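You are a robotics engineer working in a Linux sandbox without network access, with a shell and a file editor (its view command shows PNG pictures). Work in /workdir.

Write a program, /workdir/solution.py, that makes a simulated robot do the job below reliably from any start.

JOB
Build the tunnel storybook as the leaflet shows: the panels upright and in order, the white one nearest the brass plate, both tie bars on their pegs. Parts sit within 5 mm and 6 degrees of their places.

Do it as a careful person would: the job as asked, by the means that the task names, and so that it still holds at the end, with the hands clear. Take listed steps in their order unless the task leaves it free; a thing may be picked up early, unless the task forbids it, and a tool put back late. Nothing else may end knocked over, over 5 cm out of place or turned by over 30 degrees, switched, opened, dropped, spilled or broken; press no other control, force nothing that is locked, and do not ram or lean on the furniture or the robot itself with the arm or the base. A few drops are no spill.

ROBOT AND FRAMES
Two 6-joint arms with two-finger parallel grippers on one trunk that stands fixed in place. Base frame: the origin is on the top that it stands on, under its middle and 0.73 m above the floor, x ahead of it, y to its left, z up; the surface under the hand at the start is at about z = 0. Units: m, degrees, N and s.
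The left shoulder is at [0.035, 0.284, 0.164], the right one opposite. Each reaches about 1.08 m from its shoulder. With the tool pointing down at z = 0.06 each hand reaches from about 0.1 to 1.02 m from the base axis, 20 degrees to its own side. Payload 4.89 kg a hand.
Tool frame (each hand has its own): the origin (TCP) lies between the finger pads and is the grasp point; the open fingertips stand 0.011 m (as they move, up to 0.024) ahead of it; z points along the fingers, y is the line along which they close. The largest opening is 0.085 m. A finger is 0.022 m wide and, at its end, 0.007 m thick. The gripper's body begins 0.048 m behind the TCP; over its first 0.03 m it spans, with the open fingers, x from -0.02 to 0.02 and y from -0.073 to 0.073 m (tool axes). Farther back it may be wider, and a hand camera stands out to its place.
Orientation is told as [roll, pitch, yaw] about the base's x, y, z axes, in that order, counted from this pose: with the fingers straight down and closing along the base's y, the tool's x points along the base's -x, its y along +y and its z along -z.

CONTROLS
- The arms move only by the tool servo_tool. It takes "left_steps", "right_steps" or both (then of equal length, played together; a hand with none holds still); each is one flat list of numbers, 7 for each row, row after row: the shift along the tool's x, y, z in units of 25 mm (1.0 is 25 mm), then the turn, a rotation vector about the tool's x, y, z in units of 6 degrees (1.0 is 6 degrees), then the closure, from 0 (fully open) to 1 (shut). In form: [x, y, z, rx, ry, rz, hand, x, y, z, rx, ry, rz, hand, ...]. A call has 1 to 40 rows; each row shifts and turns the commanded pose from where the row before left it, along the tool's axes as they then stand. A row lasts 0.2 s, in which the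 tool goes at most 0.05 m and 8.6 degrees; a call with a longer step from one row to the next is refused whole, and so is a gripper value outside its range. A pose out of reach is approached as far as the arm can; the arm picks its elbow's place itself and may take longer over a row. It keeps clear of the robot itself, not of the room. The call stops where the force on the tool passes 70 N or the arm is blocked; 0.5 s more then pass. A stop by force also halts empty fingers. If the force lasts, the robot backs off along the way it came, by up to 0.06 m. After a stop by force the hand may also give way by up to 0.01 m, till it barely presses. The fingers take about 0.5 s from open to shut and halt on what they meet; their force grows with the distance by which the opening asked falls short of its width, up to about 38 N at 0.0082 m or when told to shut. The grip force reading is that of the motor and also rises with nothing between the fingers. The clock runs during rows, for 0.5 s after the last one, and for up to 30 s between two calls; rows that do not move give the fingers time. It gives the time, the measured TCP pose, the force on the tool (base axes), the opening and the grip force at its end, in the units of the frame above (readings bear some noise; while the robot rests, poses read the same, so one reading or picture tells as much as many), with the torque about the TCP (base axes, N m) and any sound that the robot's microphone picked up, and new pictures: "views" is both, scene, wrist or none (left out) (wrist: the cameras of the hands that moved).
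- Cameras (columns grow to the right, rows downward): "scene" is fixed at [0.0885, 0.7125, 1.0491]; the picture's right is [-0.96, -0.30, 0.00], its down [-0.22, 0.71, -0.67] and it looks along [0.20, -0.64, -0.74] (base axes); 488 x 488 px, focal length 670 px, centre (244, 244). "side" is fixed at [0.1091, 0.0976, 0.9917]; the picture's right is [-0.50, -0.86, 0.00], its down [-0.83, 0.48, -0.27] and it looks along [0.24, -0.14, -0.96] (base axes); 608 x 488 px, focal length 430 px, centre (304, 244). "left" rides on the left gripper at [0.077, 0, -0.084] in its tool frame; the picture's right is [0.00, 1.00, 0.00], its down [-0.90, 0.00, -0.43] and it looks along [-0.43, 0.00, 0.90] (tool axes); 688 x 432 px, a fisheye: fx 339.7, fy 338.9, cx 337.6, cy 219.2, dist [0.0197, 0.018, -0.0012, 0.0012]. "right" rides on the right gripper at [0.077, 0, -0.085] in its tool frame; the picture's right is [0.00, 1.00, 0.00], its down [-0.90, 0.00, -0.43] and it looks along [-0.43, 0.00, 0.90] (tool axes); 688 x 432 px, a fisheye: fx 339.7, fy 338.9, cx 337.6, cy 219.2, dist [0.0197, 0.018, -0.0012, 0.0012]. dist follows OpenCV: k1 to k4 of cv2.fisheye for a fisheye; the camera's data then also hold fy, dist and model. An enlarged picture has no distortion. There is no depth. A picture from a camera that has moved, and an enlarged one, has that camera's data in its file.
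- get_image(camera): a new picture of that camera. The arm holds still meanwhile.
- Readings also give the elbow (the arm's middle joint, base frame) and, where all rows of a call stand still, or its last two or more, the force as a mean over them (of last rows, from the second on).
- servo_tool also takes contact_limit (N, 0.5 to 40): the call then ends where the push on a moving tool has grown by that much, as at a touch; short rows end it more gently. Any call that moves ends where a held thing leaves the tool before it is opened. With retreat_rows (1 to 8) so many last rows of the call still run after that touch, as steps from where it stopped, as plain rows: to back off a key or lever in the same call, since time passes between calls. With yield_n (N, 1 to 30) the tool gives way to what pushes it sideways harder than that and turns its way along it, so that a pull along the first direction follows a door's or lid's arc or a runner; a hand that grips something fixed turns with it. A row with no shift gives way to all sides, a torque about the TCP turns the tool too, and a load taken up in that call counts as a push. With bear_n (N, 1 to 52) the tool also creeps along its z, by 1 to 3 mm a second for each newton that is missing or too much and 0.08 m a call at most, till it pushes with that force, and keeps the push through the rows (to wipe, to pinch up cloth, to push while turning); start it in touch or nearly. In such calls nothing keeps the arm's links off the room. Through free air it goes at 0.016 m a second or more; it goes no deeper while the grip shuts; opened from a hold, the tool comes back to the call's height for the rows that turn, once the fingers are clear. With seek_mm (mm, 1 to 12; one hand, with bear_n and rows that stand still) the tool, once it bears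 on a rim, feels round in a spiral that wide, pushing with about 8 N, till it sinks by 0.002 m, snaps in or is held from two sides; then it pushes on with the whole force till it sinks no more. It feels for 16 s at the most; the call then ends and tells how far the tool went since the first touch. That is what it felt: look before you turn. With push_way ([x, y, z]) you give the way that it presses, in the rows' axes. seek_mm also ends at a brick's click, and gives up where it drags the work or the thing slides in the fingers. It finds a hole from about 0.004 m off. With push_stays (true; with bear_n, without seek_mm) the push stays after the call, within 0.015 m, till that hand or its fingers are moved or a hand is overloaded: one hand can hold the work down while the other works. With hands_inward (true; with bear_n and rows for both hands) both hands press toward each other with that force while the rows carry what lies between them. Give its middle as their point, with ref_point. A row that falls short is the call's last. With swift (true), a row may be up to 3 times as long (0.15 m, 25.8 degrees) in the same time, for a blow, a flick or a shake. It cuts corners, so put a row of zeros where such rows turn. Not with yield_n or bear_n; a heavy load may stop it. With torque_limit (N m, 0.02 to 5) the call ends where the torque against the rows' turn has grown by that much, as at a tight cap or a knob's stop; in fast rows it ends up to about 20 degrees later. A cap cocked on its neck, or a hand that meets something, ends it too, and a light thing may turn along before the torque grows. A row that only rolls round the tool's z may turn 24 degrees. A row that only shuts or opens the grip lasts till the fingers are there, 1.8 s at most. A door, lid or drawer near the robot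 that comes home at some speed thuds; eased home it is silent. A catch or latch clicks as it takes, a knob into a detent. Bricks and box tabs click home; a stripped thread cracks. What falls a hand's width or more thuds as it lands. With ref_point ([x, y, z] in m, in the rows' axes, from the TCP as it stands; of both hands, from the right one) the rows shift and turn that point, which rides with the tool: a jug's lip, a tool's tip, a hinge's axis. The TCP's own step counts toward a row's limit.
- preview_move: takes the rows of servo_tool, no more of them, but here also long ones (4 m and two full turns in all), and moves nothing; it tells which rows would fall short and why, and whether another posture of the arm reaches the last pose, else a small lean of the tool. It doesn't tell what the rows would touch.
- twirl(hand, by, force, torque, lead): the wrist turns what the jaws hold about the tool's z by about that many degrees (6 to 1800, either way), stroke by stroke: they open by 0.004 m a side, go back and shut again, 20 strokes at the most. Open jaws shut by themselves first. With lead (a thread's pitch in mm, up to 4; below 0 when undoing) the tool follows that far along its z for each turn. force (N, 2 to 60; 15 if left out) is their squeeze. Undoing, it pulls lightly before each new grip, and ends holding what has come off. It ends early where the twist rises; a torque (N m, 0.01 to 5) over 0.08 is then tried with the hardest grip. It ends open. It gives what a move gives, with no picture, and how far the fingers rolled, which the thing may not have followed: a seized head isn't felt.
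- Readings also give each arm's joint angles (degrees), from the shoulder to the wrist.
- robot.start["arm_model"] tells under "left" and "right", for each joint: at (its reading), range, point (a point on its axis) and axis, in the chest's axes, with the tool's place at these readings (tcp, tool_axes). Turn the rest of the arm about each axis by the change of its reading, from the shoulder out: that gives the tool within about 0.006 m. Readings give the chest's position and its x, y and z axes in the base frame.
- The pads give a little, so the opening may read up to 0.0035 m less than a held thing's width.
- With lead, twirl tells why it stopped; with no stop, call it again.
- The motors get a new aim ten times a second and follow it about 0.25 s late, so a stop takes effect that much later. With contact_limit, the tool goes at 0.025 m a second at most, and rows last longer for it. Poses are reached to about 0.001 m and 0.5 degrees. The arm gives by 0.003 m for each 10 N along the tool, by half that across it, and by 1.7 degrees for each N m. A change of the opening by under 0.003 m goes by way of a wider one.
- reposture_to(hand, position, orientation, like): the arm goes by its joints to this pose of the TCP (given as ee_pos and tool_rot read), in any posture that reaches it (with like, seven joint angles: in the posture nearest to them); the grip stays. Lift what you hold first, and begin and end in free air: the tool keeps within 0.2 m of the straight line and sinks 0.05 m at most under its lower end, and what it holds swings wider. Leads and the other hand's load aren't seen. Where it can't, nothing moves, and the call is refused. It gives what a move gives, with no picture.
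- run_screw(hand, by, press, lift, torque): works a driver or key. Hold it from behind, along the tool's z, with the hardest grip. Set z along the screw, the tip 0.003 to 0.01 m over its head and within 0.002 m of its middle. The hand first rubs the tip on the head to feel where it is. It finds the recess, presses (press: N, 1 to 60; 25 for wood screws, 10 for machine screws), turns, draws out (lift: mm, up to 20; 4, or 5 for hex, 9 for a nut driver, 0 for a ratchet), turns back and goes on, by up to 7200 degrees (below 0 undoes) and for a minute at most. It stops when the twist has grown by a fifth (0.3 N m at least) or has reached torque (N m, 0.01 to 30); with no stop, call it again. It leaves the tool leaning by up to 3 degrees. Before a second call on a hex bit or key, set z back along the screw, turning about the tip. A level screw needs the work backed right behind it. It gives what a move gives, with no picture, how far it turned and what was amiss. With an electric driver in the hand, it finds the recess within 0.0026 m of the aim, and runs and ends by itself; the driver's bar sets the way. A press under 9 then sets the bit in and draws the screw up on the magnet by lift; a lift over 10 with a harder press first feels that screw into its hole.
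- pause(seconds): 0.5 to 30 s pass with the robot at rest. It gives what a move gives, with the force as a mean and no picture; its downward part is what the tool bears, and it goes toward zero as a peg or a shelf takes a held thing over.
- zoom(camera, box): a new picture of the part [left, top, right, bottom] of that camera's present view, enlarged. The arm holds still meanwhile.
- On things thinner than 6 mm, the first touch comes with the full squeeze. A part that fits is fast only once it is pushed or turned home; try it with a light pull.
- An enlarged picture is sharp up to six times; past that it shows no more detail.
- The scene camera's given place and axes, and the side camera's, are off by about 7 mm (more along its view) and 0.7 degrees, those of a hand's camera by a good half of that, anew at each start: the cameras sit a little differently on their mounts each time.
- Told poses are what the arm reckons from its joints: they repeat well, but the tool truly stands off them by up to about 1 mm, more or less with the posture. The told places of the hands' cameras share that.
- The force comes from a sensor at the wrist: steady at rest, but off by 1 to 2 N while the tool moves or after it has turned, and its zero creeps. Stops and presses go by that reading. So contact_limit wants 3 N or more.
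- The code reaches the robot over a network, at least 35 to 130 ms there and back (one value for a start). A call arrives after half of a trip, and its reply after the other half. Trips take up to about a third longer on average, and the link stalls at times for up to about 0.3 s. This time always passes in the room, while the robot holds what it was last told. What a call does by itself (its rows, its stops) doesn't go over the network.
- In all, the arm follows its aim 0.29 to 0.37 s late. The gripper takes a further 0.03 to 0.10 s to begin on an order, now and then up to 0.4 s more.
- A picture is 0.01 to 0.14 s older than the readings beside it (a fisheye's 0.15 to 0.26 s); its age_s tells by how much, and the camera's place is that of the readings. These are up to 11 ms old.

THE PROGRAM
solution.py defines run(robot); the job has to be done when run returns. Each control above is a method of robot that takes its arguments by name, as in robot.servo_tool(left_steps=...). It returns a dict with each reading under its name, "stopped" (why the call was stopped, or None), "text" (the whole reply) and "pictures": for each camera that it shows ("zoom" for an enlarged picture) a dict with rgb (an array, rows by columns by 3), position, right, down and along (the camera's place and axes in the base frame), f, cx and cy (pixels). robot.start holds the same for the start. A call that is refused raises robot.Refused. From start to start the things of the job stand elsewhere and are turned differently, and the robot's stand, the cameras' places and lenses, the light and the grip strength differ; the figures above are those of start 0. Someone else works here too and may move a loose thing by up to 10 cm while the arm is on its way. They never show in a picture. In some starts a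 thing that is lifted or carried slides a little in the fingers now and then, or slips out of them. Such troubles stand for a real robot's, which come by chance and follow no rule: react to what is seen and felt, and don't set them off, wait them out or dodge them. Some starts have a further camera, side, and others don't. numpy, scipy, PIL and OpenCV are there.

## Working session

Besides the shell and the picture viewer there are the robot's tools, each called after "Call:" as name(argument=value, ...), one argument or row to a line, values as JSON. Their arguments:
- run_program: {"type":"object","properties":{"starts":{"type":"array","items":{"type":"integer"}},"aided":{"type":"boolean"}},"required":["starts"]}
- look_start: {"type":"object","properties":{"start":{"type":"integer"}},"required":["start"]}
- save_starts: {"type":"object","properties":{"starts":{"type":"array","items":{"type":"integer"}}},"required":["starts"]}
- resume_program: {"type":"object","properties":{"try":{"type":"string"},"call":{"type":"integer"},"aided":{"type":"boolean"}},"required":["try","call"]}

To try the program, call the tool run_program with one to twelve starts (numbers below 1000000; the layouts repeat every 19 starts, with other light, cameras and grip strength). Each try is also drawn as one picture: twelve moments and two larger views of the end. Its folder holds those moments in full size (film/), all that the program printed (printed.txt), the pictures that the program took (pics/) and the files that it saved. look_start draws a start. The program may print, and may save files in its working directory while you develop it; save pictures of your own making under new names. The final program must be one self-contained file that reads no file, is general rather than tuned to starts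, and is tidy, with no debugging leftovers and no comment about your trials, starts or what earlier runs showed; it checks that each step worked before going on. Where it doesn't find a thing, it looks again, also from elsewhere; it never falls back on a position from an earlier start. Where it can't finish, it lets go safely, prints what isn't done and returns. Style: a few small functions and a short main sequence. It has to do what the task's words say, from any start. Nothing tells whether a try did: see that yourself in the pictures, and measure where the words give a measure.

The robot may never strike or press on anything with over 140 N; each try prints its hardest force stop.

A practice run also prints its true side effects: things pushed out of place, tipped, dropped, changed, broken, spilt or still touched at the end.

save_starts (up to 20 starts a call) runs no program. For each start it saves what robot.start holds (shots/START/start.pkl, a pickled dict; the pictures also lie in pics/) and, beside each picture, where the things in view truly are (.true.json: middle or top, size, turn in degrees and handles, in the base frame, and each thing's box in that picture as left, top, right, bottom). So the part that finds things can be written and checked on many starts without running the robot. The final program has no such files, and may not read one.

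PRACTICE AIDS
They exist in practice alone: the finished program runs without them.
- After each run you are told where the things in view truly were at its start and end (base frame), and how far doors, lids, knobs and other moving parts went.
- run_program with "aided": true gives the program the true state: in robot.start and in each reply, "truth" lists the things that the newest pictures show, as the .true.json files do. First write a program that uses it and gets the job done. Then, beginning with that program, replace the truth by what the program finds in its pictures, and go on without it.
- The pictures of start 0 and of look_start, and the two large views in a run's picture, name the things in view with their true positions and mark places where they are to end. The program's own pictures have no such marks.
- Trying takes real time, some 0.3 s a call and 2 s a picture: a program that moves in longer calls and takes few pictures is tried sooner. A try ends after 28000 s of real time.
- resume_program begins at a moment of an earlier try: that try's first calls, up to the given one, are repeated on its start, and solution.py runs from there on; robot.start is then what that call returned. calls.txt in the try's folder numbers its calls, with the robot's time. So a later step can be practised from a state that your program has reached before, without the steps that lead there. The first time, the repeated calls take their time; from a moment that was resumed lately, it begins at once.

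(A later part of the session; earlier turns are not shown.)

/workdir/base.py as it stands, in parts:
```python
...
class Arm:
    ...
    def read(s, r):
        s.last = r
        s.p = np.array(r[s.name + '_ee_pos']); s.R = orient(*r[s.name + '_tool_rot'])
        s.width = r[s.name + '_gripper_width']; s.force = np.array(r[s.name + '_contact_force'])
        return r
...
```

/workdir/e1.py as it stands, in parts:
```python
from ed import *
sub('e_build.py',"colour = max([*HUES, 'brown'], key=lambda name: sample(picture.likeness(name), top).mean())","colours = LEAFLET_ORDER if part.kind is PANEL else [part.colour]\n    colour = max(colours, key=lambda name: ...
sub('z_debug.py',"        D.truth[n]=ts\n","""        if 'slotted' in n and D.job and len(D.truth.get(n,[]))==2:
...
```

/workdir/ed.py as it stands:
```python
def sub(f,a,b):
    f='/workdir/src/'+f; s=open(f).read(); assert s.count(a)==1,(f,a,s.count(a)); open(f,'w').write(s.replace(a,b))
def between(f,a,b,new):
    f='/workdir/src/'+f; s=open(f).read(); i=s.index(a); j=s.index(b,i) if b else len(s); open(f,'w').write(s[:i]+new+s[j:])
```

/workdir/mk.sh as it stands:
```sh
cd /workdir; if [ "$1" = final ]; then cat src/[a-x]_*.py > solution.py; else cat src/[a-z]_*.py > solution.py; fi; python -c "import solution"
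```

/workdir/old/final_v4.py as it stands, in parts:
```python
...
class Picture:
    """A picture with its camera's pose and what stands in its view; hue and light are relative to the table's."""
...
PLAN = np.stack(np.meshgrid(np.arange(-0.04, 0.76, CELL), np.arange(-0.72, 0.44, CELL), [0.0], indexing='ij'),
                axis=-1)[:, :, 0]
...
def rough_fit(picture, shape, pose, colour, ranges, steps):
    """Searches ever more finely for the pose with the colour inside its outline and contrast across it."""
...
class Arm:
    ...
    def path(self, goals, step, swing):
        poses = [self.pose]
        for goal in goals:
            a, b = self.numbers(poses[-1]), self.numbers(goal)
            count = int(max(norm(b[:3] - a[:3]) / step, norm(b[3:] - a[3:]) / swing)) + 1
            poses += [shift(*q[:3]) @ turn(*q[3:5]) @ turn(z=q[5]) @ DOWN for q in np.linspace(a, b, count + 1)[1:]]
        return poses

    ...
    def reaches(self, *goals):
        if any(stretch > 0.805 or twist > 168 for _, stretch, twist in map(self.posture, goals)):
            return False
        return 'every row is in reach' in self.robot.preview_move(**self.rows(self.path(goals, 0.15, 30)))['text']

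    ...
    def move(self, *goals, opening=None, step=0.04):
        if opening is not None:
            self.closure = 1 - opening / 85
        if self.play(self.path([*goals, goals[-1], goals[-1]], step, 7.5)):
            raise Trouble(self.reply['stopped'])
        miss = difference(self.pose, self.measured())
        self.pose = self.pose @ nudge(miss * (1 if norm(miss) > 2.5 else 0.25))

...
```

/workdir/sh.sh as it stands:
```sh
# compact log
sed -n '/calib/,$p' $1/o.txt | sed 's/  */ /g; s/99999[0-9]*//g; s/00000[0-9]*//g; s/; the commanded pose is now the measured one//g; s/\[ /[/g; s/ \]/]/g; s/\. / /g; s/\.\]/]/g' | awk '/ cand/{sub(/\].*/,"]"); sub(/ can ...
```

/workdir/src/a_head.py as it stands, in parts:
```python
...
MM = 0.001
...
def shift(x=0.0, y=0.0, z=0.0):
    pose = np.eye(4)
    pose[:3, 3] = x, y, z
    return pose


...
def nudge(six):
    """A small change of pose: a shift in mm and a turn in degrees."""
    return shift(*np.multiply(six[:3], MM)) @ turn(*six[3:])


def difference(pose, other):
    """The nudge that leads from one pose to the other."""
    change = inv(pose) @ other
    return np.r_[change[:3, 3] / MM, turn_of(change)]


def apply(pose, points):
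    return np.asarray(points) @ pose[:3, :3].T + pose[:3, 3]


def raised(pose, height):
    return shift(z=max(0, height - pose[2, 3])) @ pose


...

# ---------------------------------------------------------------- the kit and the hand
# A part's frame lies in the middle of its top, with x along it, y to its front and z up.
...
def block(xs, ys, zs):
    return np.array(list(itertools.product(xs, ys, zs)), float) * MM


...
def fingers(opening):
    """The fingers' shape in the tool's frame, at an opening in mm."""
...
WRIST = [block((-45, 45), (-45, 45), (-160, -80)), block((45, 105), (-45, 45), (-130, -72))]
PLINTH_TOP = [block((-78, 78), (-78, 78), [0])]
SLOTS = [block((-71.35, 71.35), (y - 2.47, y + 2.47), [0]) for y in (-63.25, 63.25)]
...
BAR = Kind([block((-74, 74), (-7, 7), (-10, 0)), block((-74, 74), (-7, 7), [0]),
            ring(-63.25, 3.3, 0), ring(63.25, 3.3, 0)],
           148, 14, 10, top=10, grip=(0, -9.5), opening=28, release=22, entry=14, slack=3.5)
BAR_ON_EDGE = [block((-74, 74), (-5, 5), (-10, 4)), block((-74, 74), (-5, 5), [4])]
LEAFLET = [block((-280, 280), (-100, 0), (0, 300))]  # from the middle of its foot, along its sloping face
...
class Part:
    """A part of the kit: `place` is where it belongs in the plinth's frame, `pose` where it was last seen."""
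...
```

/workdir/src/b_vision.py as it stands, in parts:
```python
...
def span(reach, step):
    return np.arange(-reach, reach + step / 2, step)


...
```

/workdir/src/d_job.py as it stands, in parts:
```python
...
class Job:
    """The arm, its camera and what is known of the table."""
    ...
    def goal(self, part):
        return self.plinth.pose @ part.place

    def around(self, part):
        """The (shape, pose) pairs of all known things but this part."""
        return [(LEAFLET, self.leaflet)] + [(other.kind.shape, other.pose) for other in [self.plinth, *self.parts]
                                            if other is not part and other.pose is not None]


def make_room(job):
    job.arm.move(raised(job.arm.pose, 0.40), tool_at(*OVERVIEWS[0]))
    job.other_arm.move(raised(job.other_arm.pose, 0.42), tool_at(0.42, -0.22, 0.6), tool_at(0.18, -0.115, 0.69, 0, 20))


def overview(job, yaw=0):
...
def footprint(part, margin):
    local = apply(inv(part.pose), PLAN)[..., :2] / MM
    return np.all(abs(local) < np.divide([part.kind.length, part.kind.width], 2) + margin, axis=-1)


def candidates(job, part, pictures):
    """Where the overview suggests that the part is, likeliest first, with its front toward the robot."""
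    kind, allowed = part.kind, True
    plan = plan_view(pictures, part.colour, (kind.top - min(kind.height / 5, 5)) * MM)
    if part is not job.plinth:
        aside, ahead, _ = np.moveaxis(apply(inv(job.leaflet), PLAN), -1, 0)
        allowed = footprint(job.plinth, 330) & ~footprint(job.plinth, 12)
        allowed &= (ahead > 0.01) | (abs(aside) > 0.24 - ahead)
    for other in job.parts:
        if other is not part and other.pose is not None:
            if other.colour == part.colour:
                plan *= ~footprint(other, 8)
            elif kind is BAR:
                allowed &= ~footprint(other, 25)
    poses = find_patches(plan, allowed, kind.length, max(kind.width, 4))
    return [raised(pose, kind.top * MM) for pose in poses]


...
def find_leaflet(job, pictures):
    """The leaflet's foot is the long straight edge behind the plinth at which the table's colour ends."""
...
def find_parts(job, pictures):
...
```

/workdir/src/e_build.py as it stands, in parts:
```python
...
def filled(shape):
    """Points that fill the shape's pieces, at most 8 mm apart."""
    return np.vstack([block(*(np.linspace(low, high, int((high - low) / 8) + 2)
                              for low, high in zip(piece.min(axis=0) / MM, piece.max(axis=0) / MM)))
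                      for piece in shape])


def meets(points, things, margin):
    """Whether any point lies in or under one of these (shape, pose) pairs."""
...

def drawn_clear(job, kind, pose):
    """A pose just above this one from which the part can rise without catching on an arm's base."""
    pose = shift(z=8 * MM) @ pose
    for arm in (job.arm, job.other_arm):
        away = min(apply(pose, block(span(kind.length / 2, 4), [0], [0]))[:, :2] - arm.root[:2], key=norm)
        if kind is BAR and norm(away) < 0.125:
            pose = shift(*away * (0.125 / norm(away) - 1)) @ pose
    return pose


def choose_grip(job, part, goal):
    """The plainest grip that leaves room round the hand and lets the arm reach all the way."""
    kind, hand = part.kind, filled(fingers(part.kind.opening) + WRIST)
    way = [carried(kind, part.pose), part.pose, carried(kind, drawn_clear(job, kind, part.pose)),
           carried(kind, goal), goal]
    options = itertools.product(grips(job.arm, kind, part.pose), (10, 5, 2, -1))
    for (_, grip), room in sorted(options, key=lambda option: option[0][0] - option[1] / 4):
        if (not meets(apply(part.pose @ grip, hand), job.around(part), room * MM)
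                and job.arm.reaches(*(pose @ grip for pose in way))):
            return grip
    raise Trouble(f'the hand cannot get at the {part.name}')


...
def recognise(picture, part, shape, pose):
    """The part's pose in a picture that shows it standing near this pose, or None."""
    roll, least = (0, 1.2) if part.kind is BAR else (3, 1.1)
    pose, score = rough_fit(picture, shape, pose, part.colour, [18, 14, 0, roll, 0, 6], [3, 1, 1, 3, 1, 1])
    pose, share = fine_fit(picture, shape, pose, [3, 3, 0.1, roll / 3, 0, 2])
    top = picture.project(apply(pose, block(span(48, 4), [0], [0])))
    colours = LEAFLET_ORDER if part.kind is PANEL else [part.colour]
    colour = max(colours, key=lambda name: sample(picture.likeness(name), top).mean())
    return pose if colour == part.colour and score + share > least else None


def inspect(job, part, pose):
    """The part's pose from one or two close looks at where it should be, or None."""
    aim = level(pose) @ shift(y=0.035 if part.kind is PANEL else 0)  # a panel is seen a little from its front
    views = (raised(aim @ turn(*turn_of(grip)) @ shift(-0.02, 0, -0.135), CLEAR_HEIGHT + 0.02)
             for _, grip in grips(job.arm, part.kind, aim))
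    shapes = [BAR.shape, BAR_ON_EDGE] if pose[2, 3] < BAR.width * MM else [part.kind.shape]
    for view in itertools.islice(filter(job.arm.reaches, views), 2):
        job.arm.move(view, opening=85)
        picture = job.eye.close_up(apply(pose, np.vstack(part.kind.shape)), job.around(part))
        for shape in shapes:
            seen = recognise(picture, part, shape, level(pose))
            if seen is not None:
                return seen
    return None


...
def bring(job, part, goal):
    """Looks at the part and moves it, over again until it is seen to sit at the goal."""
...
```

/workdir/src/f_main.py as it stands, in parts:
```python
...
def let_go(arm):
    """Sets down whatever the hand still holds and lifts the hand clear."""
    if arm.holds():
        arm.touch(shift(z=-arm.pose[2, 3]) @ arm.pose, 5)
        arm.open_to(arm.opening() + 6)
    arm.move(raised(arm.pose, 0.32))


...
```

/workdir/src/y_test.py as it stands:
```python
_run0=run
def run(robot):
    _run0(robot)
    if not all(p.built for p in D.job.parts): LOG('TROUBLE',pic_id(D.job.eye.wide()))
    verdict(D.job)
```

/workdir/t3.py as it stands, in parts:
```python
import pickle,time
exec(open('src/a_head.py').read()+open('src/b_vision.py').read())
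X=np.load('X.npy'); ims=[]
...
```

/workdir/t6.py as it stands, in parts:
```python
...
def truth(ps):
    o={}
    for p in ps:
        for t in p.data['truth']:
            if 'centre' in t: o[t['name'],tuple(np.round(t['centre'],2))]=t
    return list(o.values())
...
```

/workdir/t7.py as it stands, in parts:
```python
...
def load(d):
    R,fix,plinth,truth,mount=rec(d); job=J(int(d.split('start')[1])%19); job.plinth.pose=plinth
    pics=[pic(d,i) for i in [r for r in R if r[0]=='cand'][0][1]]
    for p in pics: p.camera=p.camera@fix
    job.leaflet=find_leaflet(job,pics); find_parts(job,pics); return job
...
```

View /workdir/v93b.png

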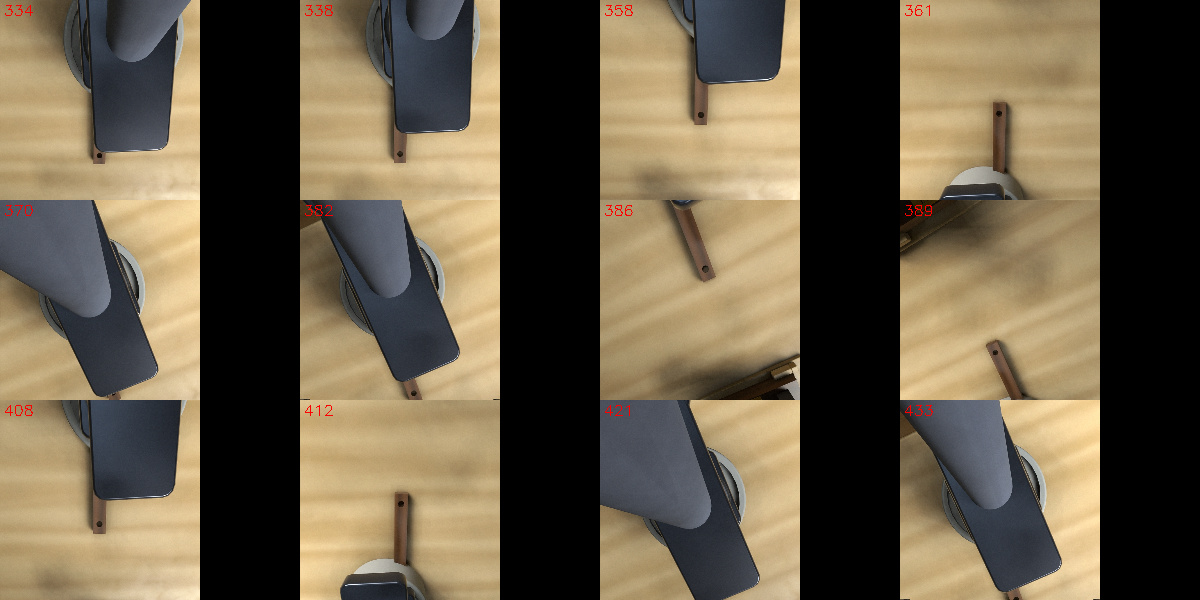

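```bash
cd /workdir && python - <<'E'
from ed import *
sub('a_head.py','PLINTH_TOP = [','''TRUNK = [block((-51, 51), (-51, 51), (0, 60)), block((-51, 75), (-27, 27), (60, 108)),
         block((-18, 18), (-18, 18), (108, 900))]
PLINTH_TOP = [''')
sub('a_head.py','the kit and the hand','the kit and the robot')
between('d_job.py','        return [(LEAFLET, self.leaflet)]','def make_room','''        others = [other for other in [self.plinth, *self.parts] if other is not part and other.pose is not None]
        return ([(LEAFLET, self.leaflet)] + [([piece], np.eye(4)) for piece in TRUNK]
                + [(other.kind.shape, other.pose) for other in others])


''')
between('d_job.py','        aside, ahead, _ =','    for other in job.parts:','''        before_leaflet = apply(inv(job.leaflet), PLAN)[..., 1] > 0.01
        allowed = before_leaflet & footprint(job.plinth, 305) & ~footprint(job.plinth, 12)
''')
sub('e_build.py','''    pose, score = rough_fit(picture, shape, pose, part.colour, [18''','''    if part.kind is BAR:  # with one end hidden, its middle may be far from where it seemed to be
        pose, _ = rough_fit(picture, shape, pose, part.colour, [72, 14, 0, 0, 0, 6], [3, 2, 1, 1, 1, 1.5])
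    pose, score = rough_fit(picture, shape, pose, part.colour, [18''')
between('e_build.py','    shapes = [BAR.shape, BAR_ON_EDGE]','        job.arm.move(view','''    hand = filled(fingers(85) + WRIST)
    views = (view for view in views if not meets(apply(view, hand), job.around(part), 0) and job.arm.reaches(view))
    shapes = [BAR.shape, BAR_ON_EDGE] if pose[2, 3] < BAR.width * MM else [part.kind.shape]
    for view in itertools.islice(views, 2):
''')
E
sh mk.sh; cp old/final_v4.py /tmp/v4.py
cat > t_bar.py <<'E'
import sys,glob,pickle,json,time; sys.path.insert(0,'/tmp')
import numpy as np, cv2, v4
src=''.join(open(f).read() for f in sorted(glob.glob('src/[a-x]_*.py'))); exec(src)
from multiprocessing import Pool
np.set_printoptions(precision=1,suppress=True,linewidth=200)
def one(run):
    cv2.setNumThreads(1); out=[]
    rec=pickle.load(open(run+'/rec.pkl','rb'))[0]
    for r in rec:
        if r[0]=='rough' and r[4]=='brown' and r[5][0][0]==18:
            data,cam,hue,things=pickle.load(open(f'{run}/p{r[1]}.pkl','rb'))
            try:
                a=v4.recognise(v4.Picture(data,cam,hue,things),v4.Part('b',v4.BAR,'brown'),r[2],r[3])
            except v4.Trouble: a=None
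            t=time.time()
            try: b=recognise(Picture(data,cam,hue,things+[(TRUNK,np.eye(4))]),Part('b',BAR,'brown'),r[2],r[3])
            except Trouble: b=None; print('trouble',run,r[1])
            out.append(time.time()-t)
            if (a is None)!=(b is None) or (a is not None and norm(difference(a,b))>.7):
                print(run,r[1],len(r[2]),None if a is None else a[:2,3]*1000,None if b is None else b[:2,3]*1000,[t['centre'] for t in data.get('truth') or [] if 'tie' in t['name']],flush=True)
    return out
if __name__=='__main__':
    runs=[f[:-8] for f in sorted(glob.glob('runs/0[2-5]*/rec.pkl')) if int(f[5:8])>=28]
    r=sum(Pool(4).map(one,runs),[]); print(len(r),np.mean(r))
E
python t_bar.py 2>&1 | tail -30
```

```text
runs/028_start55 305 4 None [171.5  -3.1] [[0.171, -0.003, 0.005], [0.405, -0.063, 0.131]]
runs/028_start55 308 4 None [171.5  -3.3] [[0.171, -0.003, 0.005], [0.405, -0.063, 0.131]]
runs/036_start49 168 4 None [ 207.7 -108.8] [[0.208, -0.108, 0.005], [0.513, -0.157, 0.005]]
runs/036_start49 171 4 None [ 207.8 -108.6] [[0.208, -0.108, 0.005], [0.513, -0.157, 0.005]]
runs/036_start49 233 4 None [ 196.3 -109.8] [[0.196, -0.109, 0.005], [0.513, -0.157, 0.005]]
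runs/036_start49 236 4 None [ 196.3 -109.7] [[0.196, -0.109, 0.005], [0.513, -0.157, 0.005]]
runs/032_start47 143 4 None [ 35.5 -27.2] [[0.035, -0.027, 0.005], [0.28, -0.026, 0.039]]
runs/032_start47 147 4 None [ 35.4 -27.2] [[0.035, -0.027, 0.005], [0.28, -0.026, 0.039]]
runs/036_start49 312 4 None [ 144.8 -109.6] [[0.145, -0.108, 0.005], [0.513, -0.157, 0.005]]
runs/032_start47 178 4 None [ 35.9 -27.4] [[0.035, -0.027, 0.005], [0.28, -0.026, 0.039]]
runs/032_start47 182 4 None [ 35.2 -26.9] [[0.035, -0.027, 0.005], [0.28, -0.026, 0.039]]
runs/036_start49 315 4 None [ 145.1 -109.3] [[0.145, -0.108, 0.005], [0.513, -0.157, 0.005]]
runs/036_start56 80 4 None [ 192.4 -110.9] [[0.192, -0.112, 0.005], [0.516, -0.12, 0.005]]
runs/036_start56 83 4 None [ 192.6 -110.6] [[0.192, -0.112, 0.005], [0.516, -0.12, 0.005]]
runs/046_start79 335 4 None [143.8  25.9] [[0.456, -0.113, 0.131], [0.143, 0.026, 0.005]]
runs/036_start56 187 4 None [ 214.  -110.5] [[0.214, -0.111, 0.005], [0.516, -0.12, 0.005]]
runs/036_start56 190 4 None [ 214.1 -110.3] [[0.214, -0.111, 0.005], [0.516, -0.12, 0.005]]
runs/036_start56 252 4 None [ 193.9 -111.2] [[0.193, -0.112, 0.005], [0.516, -0.12, 0.005]]
runs/036_start56 255 4 None [ 193.9 -111.2] [[0.193, -0.112, 0.005], [0.516, -0.12, 0.005]]
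runs/036_start56 317 4 None [ 146.6 -109.6] [[0.146, -0.11, 0.005], [0.516, -0.12, 0.005]]
runs/036_start56 320 4 None [ 146.9 -109.2] [[0.146, -0.11, 0.005], [0.516, -0.12, 0.005]]
445 1.1140235477618956
```

Call:
run_program(
  starts=[93],
  aided=true,
)

```text
start 93: the program ran to its end; ended at 548 s after 264 calls; force stops 0; side effects: none; picture: runs/052_start93/film.png
truly, at the start (base frame, m): black pleated side middle [0.379, 0.166, 0.069], turned 165.0 degrees; black pleated side middle [0.394, -0.328, 0.069], turned 173.0 degrees; white painted panel middle [0.3, -0.317, 0.051], turned -97.0 degrees; green painted panel middle [0.201, 0.213, 0.051], turned -105.0 degrees; yellow painted panel middle [0.211, -0.305, 0.051], turned -97.0 degrees; teal painted panel middle [0.331, 0.178, 0.051], turned -105.0 degrees; pink painted panel middle [0.345, -0.322, 0.051], turned -97.0 degrees; blue painted panel middle [0.244, 0.201, 0.051], turned -105.0 degrees; red painted panel middle [0.256, -0.311, 0.051], turned -97.0 degrees; orange painted panel middle [0.288, 0.19, 0.051], turned -105.0 degrees; dark tie bar middle [0.135, 0.006, 0.005], turned -176.0 degrees; dark tie bar middle [0.479, 0.008, 0.005], turned -89.0 degrees; storybook leaflet middle [0.617, -0.018, 0.133], turned -89.0 degrees; brown front cover middle [0.49, 0.442, 0.014], turned -90.0 degrees; orange page flap middle [0.405, 0.42, 0.012], turned to -0.0 degrees (shut 180.0, open 0.0); dark wooden plinth middle [0.34, -0.062, 0.019], turned -90.0 degrees
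truly, at the end (base frame, m): black pleated side middle [0.341, -0.122, 0.076], turned 90.0 degrees; black pleated side middle [0.341, -0.004, 0.076], turned -90.0 degrees; white painted panel middle [0.281, -0.062, 0.078], turned -90.0 degrees; green painted panel middle [0.299, -0.063, 0.078], turned -90.0 degrees; yellow painted panel middle [0.316, -0.063, 0.078], turned -90.0 degrees; teal painted panel middle [0.332, -0.063, 0.078], turned -90.0 degrees; pink painted panel middle [0.349, -0.063, 0.078], turned -90.0 degrees; blue painted panel middle [0.367, -0.063, 0.078], turned -90.0 degrees; red painted panel middle [0.383, -0.063, 0.078], turned -90.0 degrees; orange painted panel middle [0.4, -0.063, 0.078], turned -90.0 degrees; dark tie bar middle [0.405, -0.064, 0.131], turned -90.0 degrees; dark tie bar middle [0.275, -0.063, 0.131], turned -90.0 degrees; dark wooden plinth middle [0.341, -0.063, 0.019], turned -90.0 degrees; slotted rack middle [0.309, -0.318, 0.01], turned -97.0 degrees; slotted rack middle [0.295, 0.188, 0.01], turned -105.0 degrees; storybook leaflet middle [0.617, -0.018, 0.133], turned -89.0 degrees
truly, parts that move: orange page flap turns from 180 (shut) to 0 (open) degrees: -0 at the start, -0 to -0 on the way, -0 at the end; purple page flap turns from 180 (shut) to 0 (open) degrees: -0 at the start, -0 to -0 on the way, -0 at the end
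The storybook is built.
```

```bash
cd /workdir && python - <<'E'
from ed import *
between('e_build.py','def drawn_clear','def choose_grip','''def drawn_clear(job, kind, pose):
    """A pose just above this one from which the part can rise without catching on the trunk or an arm's base."""
    pose = shift(z=8 * MM) @ pose
    for centre, radius in (([0, 0], 0.085), (job.arm.root[:2], 0.125), (job.other_arm.root[:2], 0.125)):
        away = min(apply(pose, block(span(kind.length / 2, 4), [0], [0]))[:, :2] - centre, key=norm)
        if kind is BAR and norm(away) < radius:
            pose = shift(*away * (radius / norm(away) - 1)) @ pose
    return pose


''')
E
cat > y_resume5.txt <<'E'
def resumed(robot,ref):
    import glob
    robot.start['arm_model']=pickle.load(open(glob.glob('/workdir/shots/*/start.pkl')[0],'rb'))['arm_model']
    robot.start['pictures']=robot.get_image(camera='left')['pictures']
    job=Job(robot); rec=pickle.load(open('/workdir/runs/%s/rec.pkl'%ref,'rb'))
    job.eye.fix,job.plinth.pose=rec[1],rec[2]
    job.arm.move(raised(job.arm.pose,.3)); job.leaflet=find_leaflet(job,overview(job)); LOG('calib',job.leaflet[:3,3]*1000)
    return job
def run(robot):
    job=resumed(robot,'052_start93')
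    for p in job.parts[:-1]: p.built,p.pose=True,job.goal(p)
    job.parts[-1].pose=nudge([135,6,10,0,0,4])
    try: bring(job,job.parts[-1],job.goal(job.parts[-1]))
    except Trouble as t: print(t)
E
cat y_resume4.txt | head -12; cp y_resume5.txt src/y_test.py; sh mk.sh; ls shots | head -3
```

```text
def resumed(robot):
    robot.start['arm_model']={'left':{'point':[[0.06,0.42,0]]},'right':{'point':[[0.06,-0.42,0]]}}
    robot.start['pictures']=robot.get_image(camera='left')['pictures']
    return Job(robot)
def run(robot):
    LOG(robot.start['stopped'])
    job=resumed(robot); arm=job.arm; arm.closure=1
    name='black pleated side' if arm.opening()>8 else 'green painted panel'
    def tr(tag):
        LOG(tag,arm.reply['left_ee_pos'],arm.reply['left_tool_rot'],arm.reply['left_contact_force'],arm.reply['left_torque'],arm.opening(),[(t['centre'],t['yaw'],t['tilt']) for t in D.truth[name]],D.truth['dark wooden plinth'][0]['centre'])
    tr('at')
    if arm.opening()>8:
0
1
10
```

Call:
resume_program(
  try="051_start93",
  call=291,
  aided=true,
)

```text
start 93: the program ran to its end; ended at 682 s after 59 calls; force stops 0; side effects: none; picture: runs/053_start93/film.png
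truly, at the start (base frame, m): black pleated side middle [0.379, 0.166, 0.069], turned 165.0 degrees; black pleated side middle [0.394, -0.328, 0.069], turned 173.0 degrees; white painted panel middle [0.3, -0.317, 0.051], turned -97.0 degrees; green painted panel middle [0.201, 0.213, 0.051], turned -105.0 degrees; yellow painted panel middle [0.211, -0.305, 0.051], turned -97.0 degrees; teal painted panel middle [0.331, 0.178, 0.051], turned -105.0 degrees; pink painted panel middle [0.345, -0.322, 0.051], turned -97.0 degrees; blue painted panel middle [0.244, 0.201, 0.051], turned -105.0 degrees; red painted panel middle [0.256, -0.311, 0.051], turned -97.0 degrees; orange painted panel middle [0.288, 0.19, 0.051], turned -105.0 degrees; dark tie bar middle [0.135, 0.006, 0.005], turned -176.0 degrees; dark tie bar middle [0.479, 0.008, 0.005], turned -89.0 degrees; storybook leaflet middle [0.617, -0.018, 0.133], turned -89.0 degrees; brown front cover middle [0.49, 0.442, 0.014], turned -90.0 degrees; orange page flap middle [0.405, 0.42, 0.012], turned to -0.0 degrees (shut 180.0, open 0.0); dark wooden plinth middle [0.34, -0.062, 0.019], turned -90.0 degrees
truly, at the end (base frame, m): black pleated side middle [0.341, -0.121, 0.076], turned 90.0 degrees; black pleated side middle [0.341, -0.004, 0.076], turned -90.0 degrees; white painted panel middle [0.281, -0.062, 0.078], turned -90.0 degrees; green painted panel middle [0.299, -0.063, 0.078], turned -90.0 degrees; yellow painted panel middle [0.316, -0.063, 0.078], turned -90.0 degrees; teal painted panel middle [0.333, -0.063, 0.078], turned -90.0 degrees; pink painted panel middle [0.35, -0.063, 0.078], turned -90.0 degrees; blue painted panel middle [0.366, -0.063, 0.078], turned -90.0 degrees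; red painted panel middle [0.383, -0.063, 0.078], turned -90.0 degrees; orange painted panel middle [0.4, -0.063, 0.078], turned -90.0 degrees; dark tie bar middle [0.405, -0.063, 0.131], turned -90.0 degrees; dark tie bar middle [0.276, -0.063, 0.131], turned 90.0 degrees; dark wooden plinth middle [0.341, -0.063, 0.019], turned -90.0 degrees; slotted rack middle [0.296, 0.188, 0.01], turned -105.0 degrees; slotted rack middle [0.308, -0.318, 0.01], turned -97.0 degrees; storybook leaflet middle [0.617, -0.018, 0.133], turned -89.0 degrees
truly, parts that move: orange page flap turns from 180 (shut) to 0 (open) degrees: -0 at the start, -0 to -0 on the way, -0 at the end; purple page flap turns from 180 (shut) to 0 (open) degrees: -0 at the start, -0 to -0 on the way, -0 at the end
```

```bash
cd /workdir; sh sh.sh runs/053_start93; cat runs/052_start93/o.txt | grep -c seen; grep -h "grip" runs/052_start93/o.txt | tr -d '\n' | sed 's/  */ /g'; grep -h "END" runs/052_start93/o.txt runs/050_start82/o.txt; ls *.py
```

```text
calib [522 -6 0] |
# 18 front tie bar | r0.03 r0.00 f0.00 r-0.00 r-0.00 f0.00 r0.08 r0.11 f0.37 r0.09 r0.11 f0.16 seen 24 None | front tie bar [-60.2 1.9 0 1 0]; r0.57 r0.76 f0.95 seen 43 [0.1 -0 0 0 0] | grip [-51 16 -1] | r0.68 f0.97 held 52 [-0 0.5 -0] err [-1 0.1 0.6 -0.2 0] | touch 1 10.0 | r0.67 r0.69 f0.99 seen 59 [-0.8 -0.1 0.3 -0.5 0] |
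END calls 59 t 682.1 real 122 cpu 9 |
26
 grip [-0. -0. 1.] grip [-0. -0. 1.] grip [ 0. 0. -1.] grip [ 0. 0. -1.] grip [ 0. 0. -1.] grip [ 0. 0. -1.] grip [ 0. 0. -1.] grip [ 0. 0. -1.] grip [ 0. 0. -1.] grip [ 0. 0. -1.] grip [ 0. 0. -1.] grip [-0. -0. 1.] grip [-0. -0. 1.]END calls 264 t 547.7 real 743 cpu 66
END calls 264 t 552.9 real 983 cpu 60
base.py
c1.py
c2.py
c3.py
c4.py
e1.py
ed.py
held_data.py
lst.py
lst2.py
mos.py
motion.py
off.py
sc.py
sc2.py
sheet.py
show.py
solution.py
t1.py
t10.py
t11.py
t2.py
t3.py
t4.py
t5.py
t6.py
t7.py
t8.py
t9.py
t_bar.py
vis.py
```

```bash
cd /workdir && cat > t_mv.py <<'E'
import glob,re,pickle,numpy as np
for f in sorted(glob.glob('runs/0*/o.txt')):
    n=int(f[5:8])
    if 29<=n<=36: continue
    try: P=np.array(pickle.load(open(f[:-5]+'rec.pkl','rb'))[2][:2,3])
    except Exception: continue
    for l in open(f):
        m=re.match(r'\s*MOVED (\d+) dark tie bar (\[\[.*\]\]) -> (\[.*\]) (\S+) (\S+)',l)
        if m:
            old,new,yaw=np.array(eval(m[2])),np.array(eval(m[3])),float(m[4])
            o=min(old,key=lambda o:np.linalg.norm(o-new)); d=np.linalg.norm((o-new)[:2])
            if new[2]<.1 and d>.012:
                pts=new[:2]+np.linspace(-.074,.074,38)[:,None]*[np.cos(np.radians(yaw)),np.sin(np.radians(yaw))]-P
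                print(f[5:-6],m[1],'moved' if o[2]<.01 else 'fell',np.int32((o[:2]-P)*1000),np.int32((new[:2]-P)*1000),yaw,'gap %d'%(np.abs(pts).max(1).min()*1000-78))
E
python t_mv.py; grep -h "MOVED" runs/0*/o.txt | grep -v "tie bar\|painted\|pleated" | cut -c1-150 | head -5
```

```text
016_start9 222 moved [-159   38] [-202   89] 96.0 gap 116
024_start23 222 moved [-191   64] [-234  126] -76.0 gap 138
024_start24 204 moved [-196   38] [-255  -12] 86.0 gap 171
024_start31 40 moved [142  -5] [128 -49] -86.0 gap 45
046_start79 328 moved [-206  111] [-248  138] 179.0 gap 96
050_start76 267 moved [-172 -284] [-160 -187] 81.0 gap 71
  MOVED 231 storybook leaflet [[0.624, -0.062, 0.133]] -> [0.632, -0.06, 0.133] -88.0 0
  MOVED 173 storybook leaflet [[0.662, -0.157, 0.133]] -> [0.682, -0.147, 0.133] -96.0 0
  MOVED 189 storybook leaflet [[0.684, -0.147, 0.134]] -> [0.723, -0.203, 0.144] -90.0 9
  MOVED 192 storybook leaflet [[0.723, -0.203, 0.144]] -> [0.704, -0.204, 0.133] -90.0 0
```

```bash
cd /workdir && grep -l "MOVED.*leaflet" runs/0*/o.txt; for f in $(grep -l "MOVED.*leaflet" runs/0*/o.txt); do grep -B6 -m1 "MOVED.*leaflet" $f | cut -c1-170; echo; done
```

```text
runs/013_start0/o.txt
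runs/013_start11/o.txt
# 227 front tie bar [-0. -0.  1.]
     rough 229 brown 0.36 [0. 4. 0. 0. 0. 0.]
     rough 229 brown 0.36 [0. 0. 0. 0. 0. 0.]
     fine  229 0.37 [-0.4  0.8 -0.1  0.1 -0.   0.1]
  ! 229 inspect it is not where it should be
# 230 front tie bar [-0. -0.  1.]
  MOVED 231 storybook leaflet [[0.624, -0.062, 0.133]] -> [0.632, -0.06, 0.133] -88.0 0

  touch 1 16.1
     rough 171 green 0.70 [ 0. -2.  0.  0.  0. -0.]
     rough 171 green 0.71 [ 0. -0.  0.  0.  0. -0.]
     fine  171 0.97 [ 1.   0.3 -0.  -0.2  0.  -0.1]
  seen 171 [ 0.8 -2.6  0.2  0. ]
# 172 white panel [-0. -0.  1.]
  MOVED 173 storybook leaflet [[0.662, -0.157, 0.133]] -> [0.682, -0.147, 0.133] -96.0 0
```

```bash
cd /workdir && cat > y_resume6.txt <<'E'
def run(robot):
    import glob
    robot.start['arm_model']=pickle.load(open(glob.glob('/workdir/shots/*/start.pkl')[0],'rb'))['arm_model']
    robot.start['pictures']=robot.get_image(camera='left')['pictures']
    job=Job(robot); job.arm.move(raised(job.arm.pose,.3)); pics=overview(job)
    job.plinth.pose=shift(*D.truth['dark wooden plinth'][0]['centre'][:2],.032)
    job.leaflet=find_leaflet(job,pics); LOG('calib',job.leaflet[:3,3]*1000)
    for p in job.parts:
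        e=true_of(p,job.goal(p))
        if e is not None and norm(e[:3])<4: p.built,p.pose=True,job.goal(p)
    find_parts(job,pics)
    p=next(p for p in job.parts if not p.built)
    try: bring(job,p,job.goal(p))
    except Trouble as t: print(t)
    let_go(job.arm)
E
cp y_resume6.txt src/y_test.py; sh mk.sh
```

```text
(no output)
```

Call:
resume_program(
  try="051_start87",
  call=81,
  aided=true,
)

```text
start 87: the program ran to its end; ended at 364 s after 93 calls; force stops 0; side effects: none; picture: runs/054_start87/film.png
truly, at the start (base frame, m): black pleated side middle [0.509, 0.082, 0.069], turned 171.0 degrees; black pleated side middle [0.484, -0.33, 0.069], turned -169.0 degrees; white painted panel middle [0.391, -0.347, 0.051], turned -79.0 degrees; green painted panel middle [0.326, 0.11, 0.051], turned -99.0 degrees; yellow painted panel middle [0.303, -0.364, 0.051], turned -79.0 degrees; teal painted panel middle [0.46, 0.089, 0.051], turned -99.0 degrees; pink painted panel middle [0.435, -0.339, 0.051], turned -79.0 degrees; blue painted panel middle [0.371, 0.103, 0.051], turned -99.0 degrees; red painted panel middle [0.347, -0.356, 0.051], turned -79.0 degrees; orange painted panel middle [0.415, 0.096, 0.051], turned -99.0 degrees; dark tie bar middle [0.197, -0.175, 0.005], turned 168.0 degrees; dark tie bar middle [0.513, -0.157, 0.005], turned -93.0 degrees; storybook leaflet middle [0.662, -0.157, 0.133], turned -91.0 degrees; slotted rack middle [0.423, 0.095, 0.01], turned -99.0 degrees; slotted rack middle [0.399, -0.346, 0.01], turned -79.0 degrees; dark wooden plinth middle [0.39, -0.112, 0.019], turned -90.0 degrees
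truly, at the end (base frame, m): black pleated side middle [0.39, -0.054, 0.076], turned -90.0 degrees; black pleated side middle [0.273, -0.14, 0.028], turned 0.0 degrees; white painted panel middle [0.391, -0.347, 0.051], turned -79.0 degrees; green painted panel middle [0.326, 0.11, 0.051], turned -99.0 degrees; yellow painted panel middle [0.303, -0.364, 0.051], turned -79.0 degrees; teal painted panel middle [0.46, 0.089, 0.051], turned -99.0 degrees; pink painted panel middle [0.436, -0.339, 0.051], turned -79.0 degrees; blue painted panel middle [0.371, 0.103, 0.051], turned -99.0 degrees; red painted panel middle [0.347, -0.356, 0.051], turned -79.0 degrees; orange painted panel middle [0.415, 0.096, 0.051], turned -99.0 degrees; dark tie bar middle [0.197, -0.175, 0.005], turned 168.0 degrees; dark tie bar middle [0.2, 0.0, 0.005], turned -105.0 degrees; dark wooden plinth middle [0.39, -0.113, 0.019], turned -90.0 degrees; slotted rack middle [0.423, 0.095, 0.01], turned -99.0 degrees; storybook leaflet middle [0.662, -0.157, 0.133], turned -91.0 degrees; slotted rack middle [0.399, -0.346, 0.01], turned -79.0 degrees
truly, parts that move: orange page flap turns from 180 (shut) to 0 (open) degrees: -0 at the start, -0 to -0 on the way, -0 at the end; purple page flap turns from 180 (shut) to 0 (open) degrees: -0 at the start, -0 to -0 on the way, -0 at the end
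the right side was not found
```

```bash
cd /workdir && cp y_keep.txt src/y_test.py; sh mk.sh final; cp solution.py old/final_v5.py; awk 'length>120' solution.py; sed -n '/^def recognise/,/^def guesses/p' solution.py; sed -n '/^def candidates/,/^def fit_plinth/p' solution.py
```

```text
def recognise(picture, part, shape, pose):
    """The part's pose in a picture that shows it standing near this pose, or None."""
    roll, least = (0, 1.2) if part.kind is BAR else (3, 1.1)
    if part.kind is BAR:  # with one end hidden, its middle may be far from where it seemed to be
        pose, _ = rough_fit(picture, shape, pose, part.colour, [72, 14, 0, 0, 0, 6], [3, 2, 1, 1, 1, 1.5])
    pose, score = rough_fit(picture, shape, pose, part.colour, [18, 14, 0, roll, 0, 6], [3, 1, 1, 3, 1, 1])
    pose, share = fine_fit(picture, shape, pose, [3, 3, 0.1, roll / 3, 0, 2])
    top = picture.project(apply(pose, block(span(48, 4), [0], [0])))
    colours = LEAFLET_ORDER if part.kind is PANEL else [part.colour]
    colour = max(colours, key=lambda name: sample(picture.likeness(name), top).mean())
    return pose if colour == part.colour and score + share > least else None


def inspect(job, part, pose):
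    """The part's pose from one or two close looks at where it should be, or None."""
    aim = level(pose) @ shift(y=0.035 if part.kind is PANEL else 0)  # a panel is seen a little from its front
    views = (raised(aim @ turn(*turn_of(grip)) @ shift(-0.02, 0, -0.135), CLEAR_HEIGHT + 0.02)
             for _, grip in grips(job.arm, part.kind, aim))
    hand = filled(fingers(85) + WRIST)
    views = (view for view in views if not meets(apply(view, hand), job.around(part), 0) and job.arm.reaches(view))
    shapes = [BAR.shape, BAR_ON_EDGE] if pose[2, 3] < BAR.width * MM else [part.kind.shape]
    for view in itertools.islice(views, 2):
        job.arm.move(view, opening=85)
        picture = job.eye.close_up(apply(pose, np.vstack(part.kind.shape)), job.around(part))
        for shape in shapes:
            seen = recognise(picture, part, shape, level(pose))
            if seen is not None:
                return seen
    return None


def guesses(job, part):
def candidates(job, part, pictures):
    """Where the overview suggests that the part is, likeliest first, with its front toward the robot."""
    kind, allowed = part.kind, True
    plan = plan_view(pictures, part.colour, (kind.top - min(kind.height / 5, 5)) * MM)
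    if part is not job.plinth:
        before_leaflet = apply(inv(job.leaflet), PLAN)[..., 1] > 0.01
        allowed = before_leaflet & footprint(job.plinth, 305) & ~footprint(job.plinth, 12)
    for other in job.parts:
        if other is not part and other.pose is not None:
            if other.colour == part.colour:
                plan *= ~footprint(other, 8)
            elif kind is BAR:
                allowed &= ~footprint(other, 25)
    poses = find_patches(plan, allowed, kind.length, max(kind.width, 4))
    return [raised(pose, kind.top * MM) for pose in poses]


def fit_plinth(picture, pose):
```

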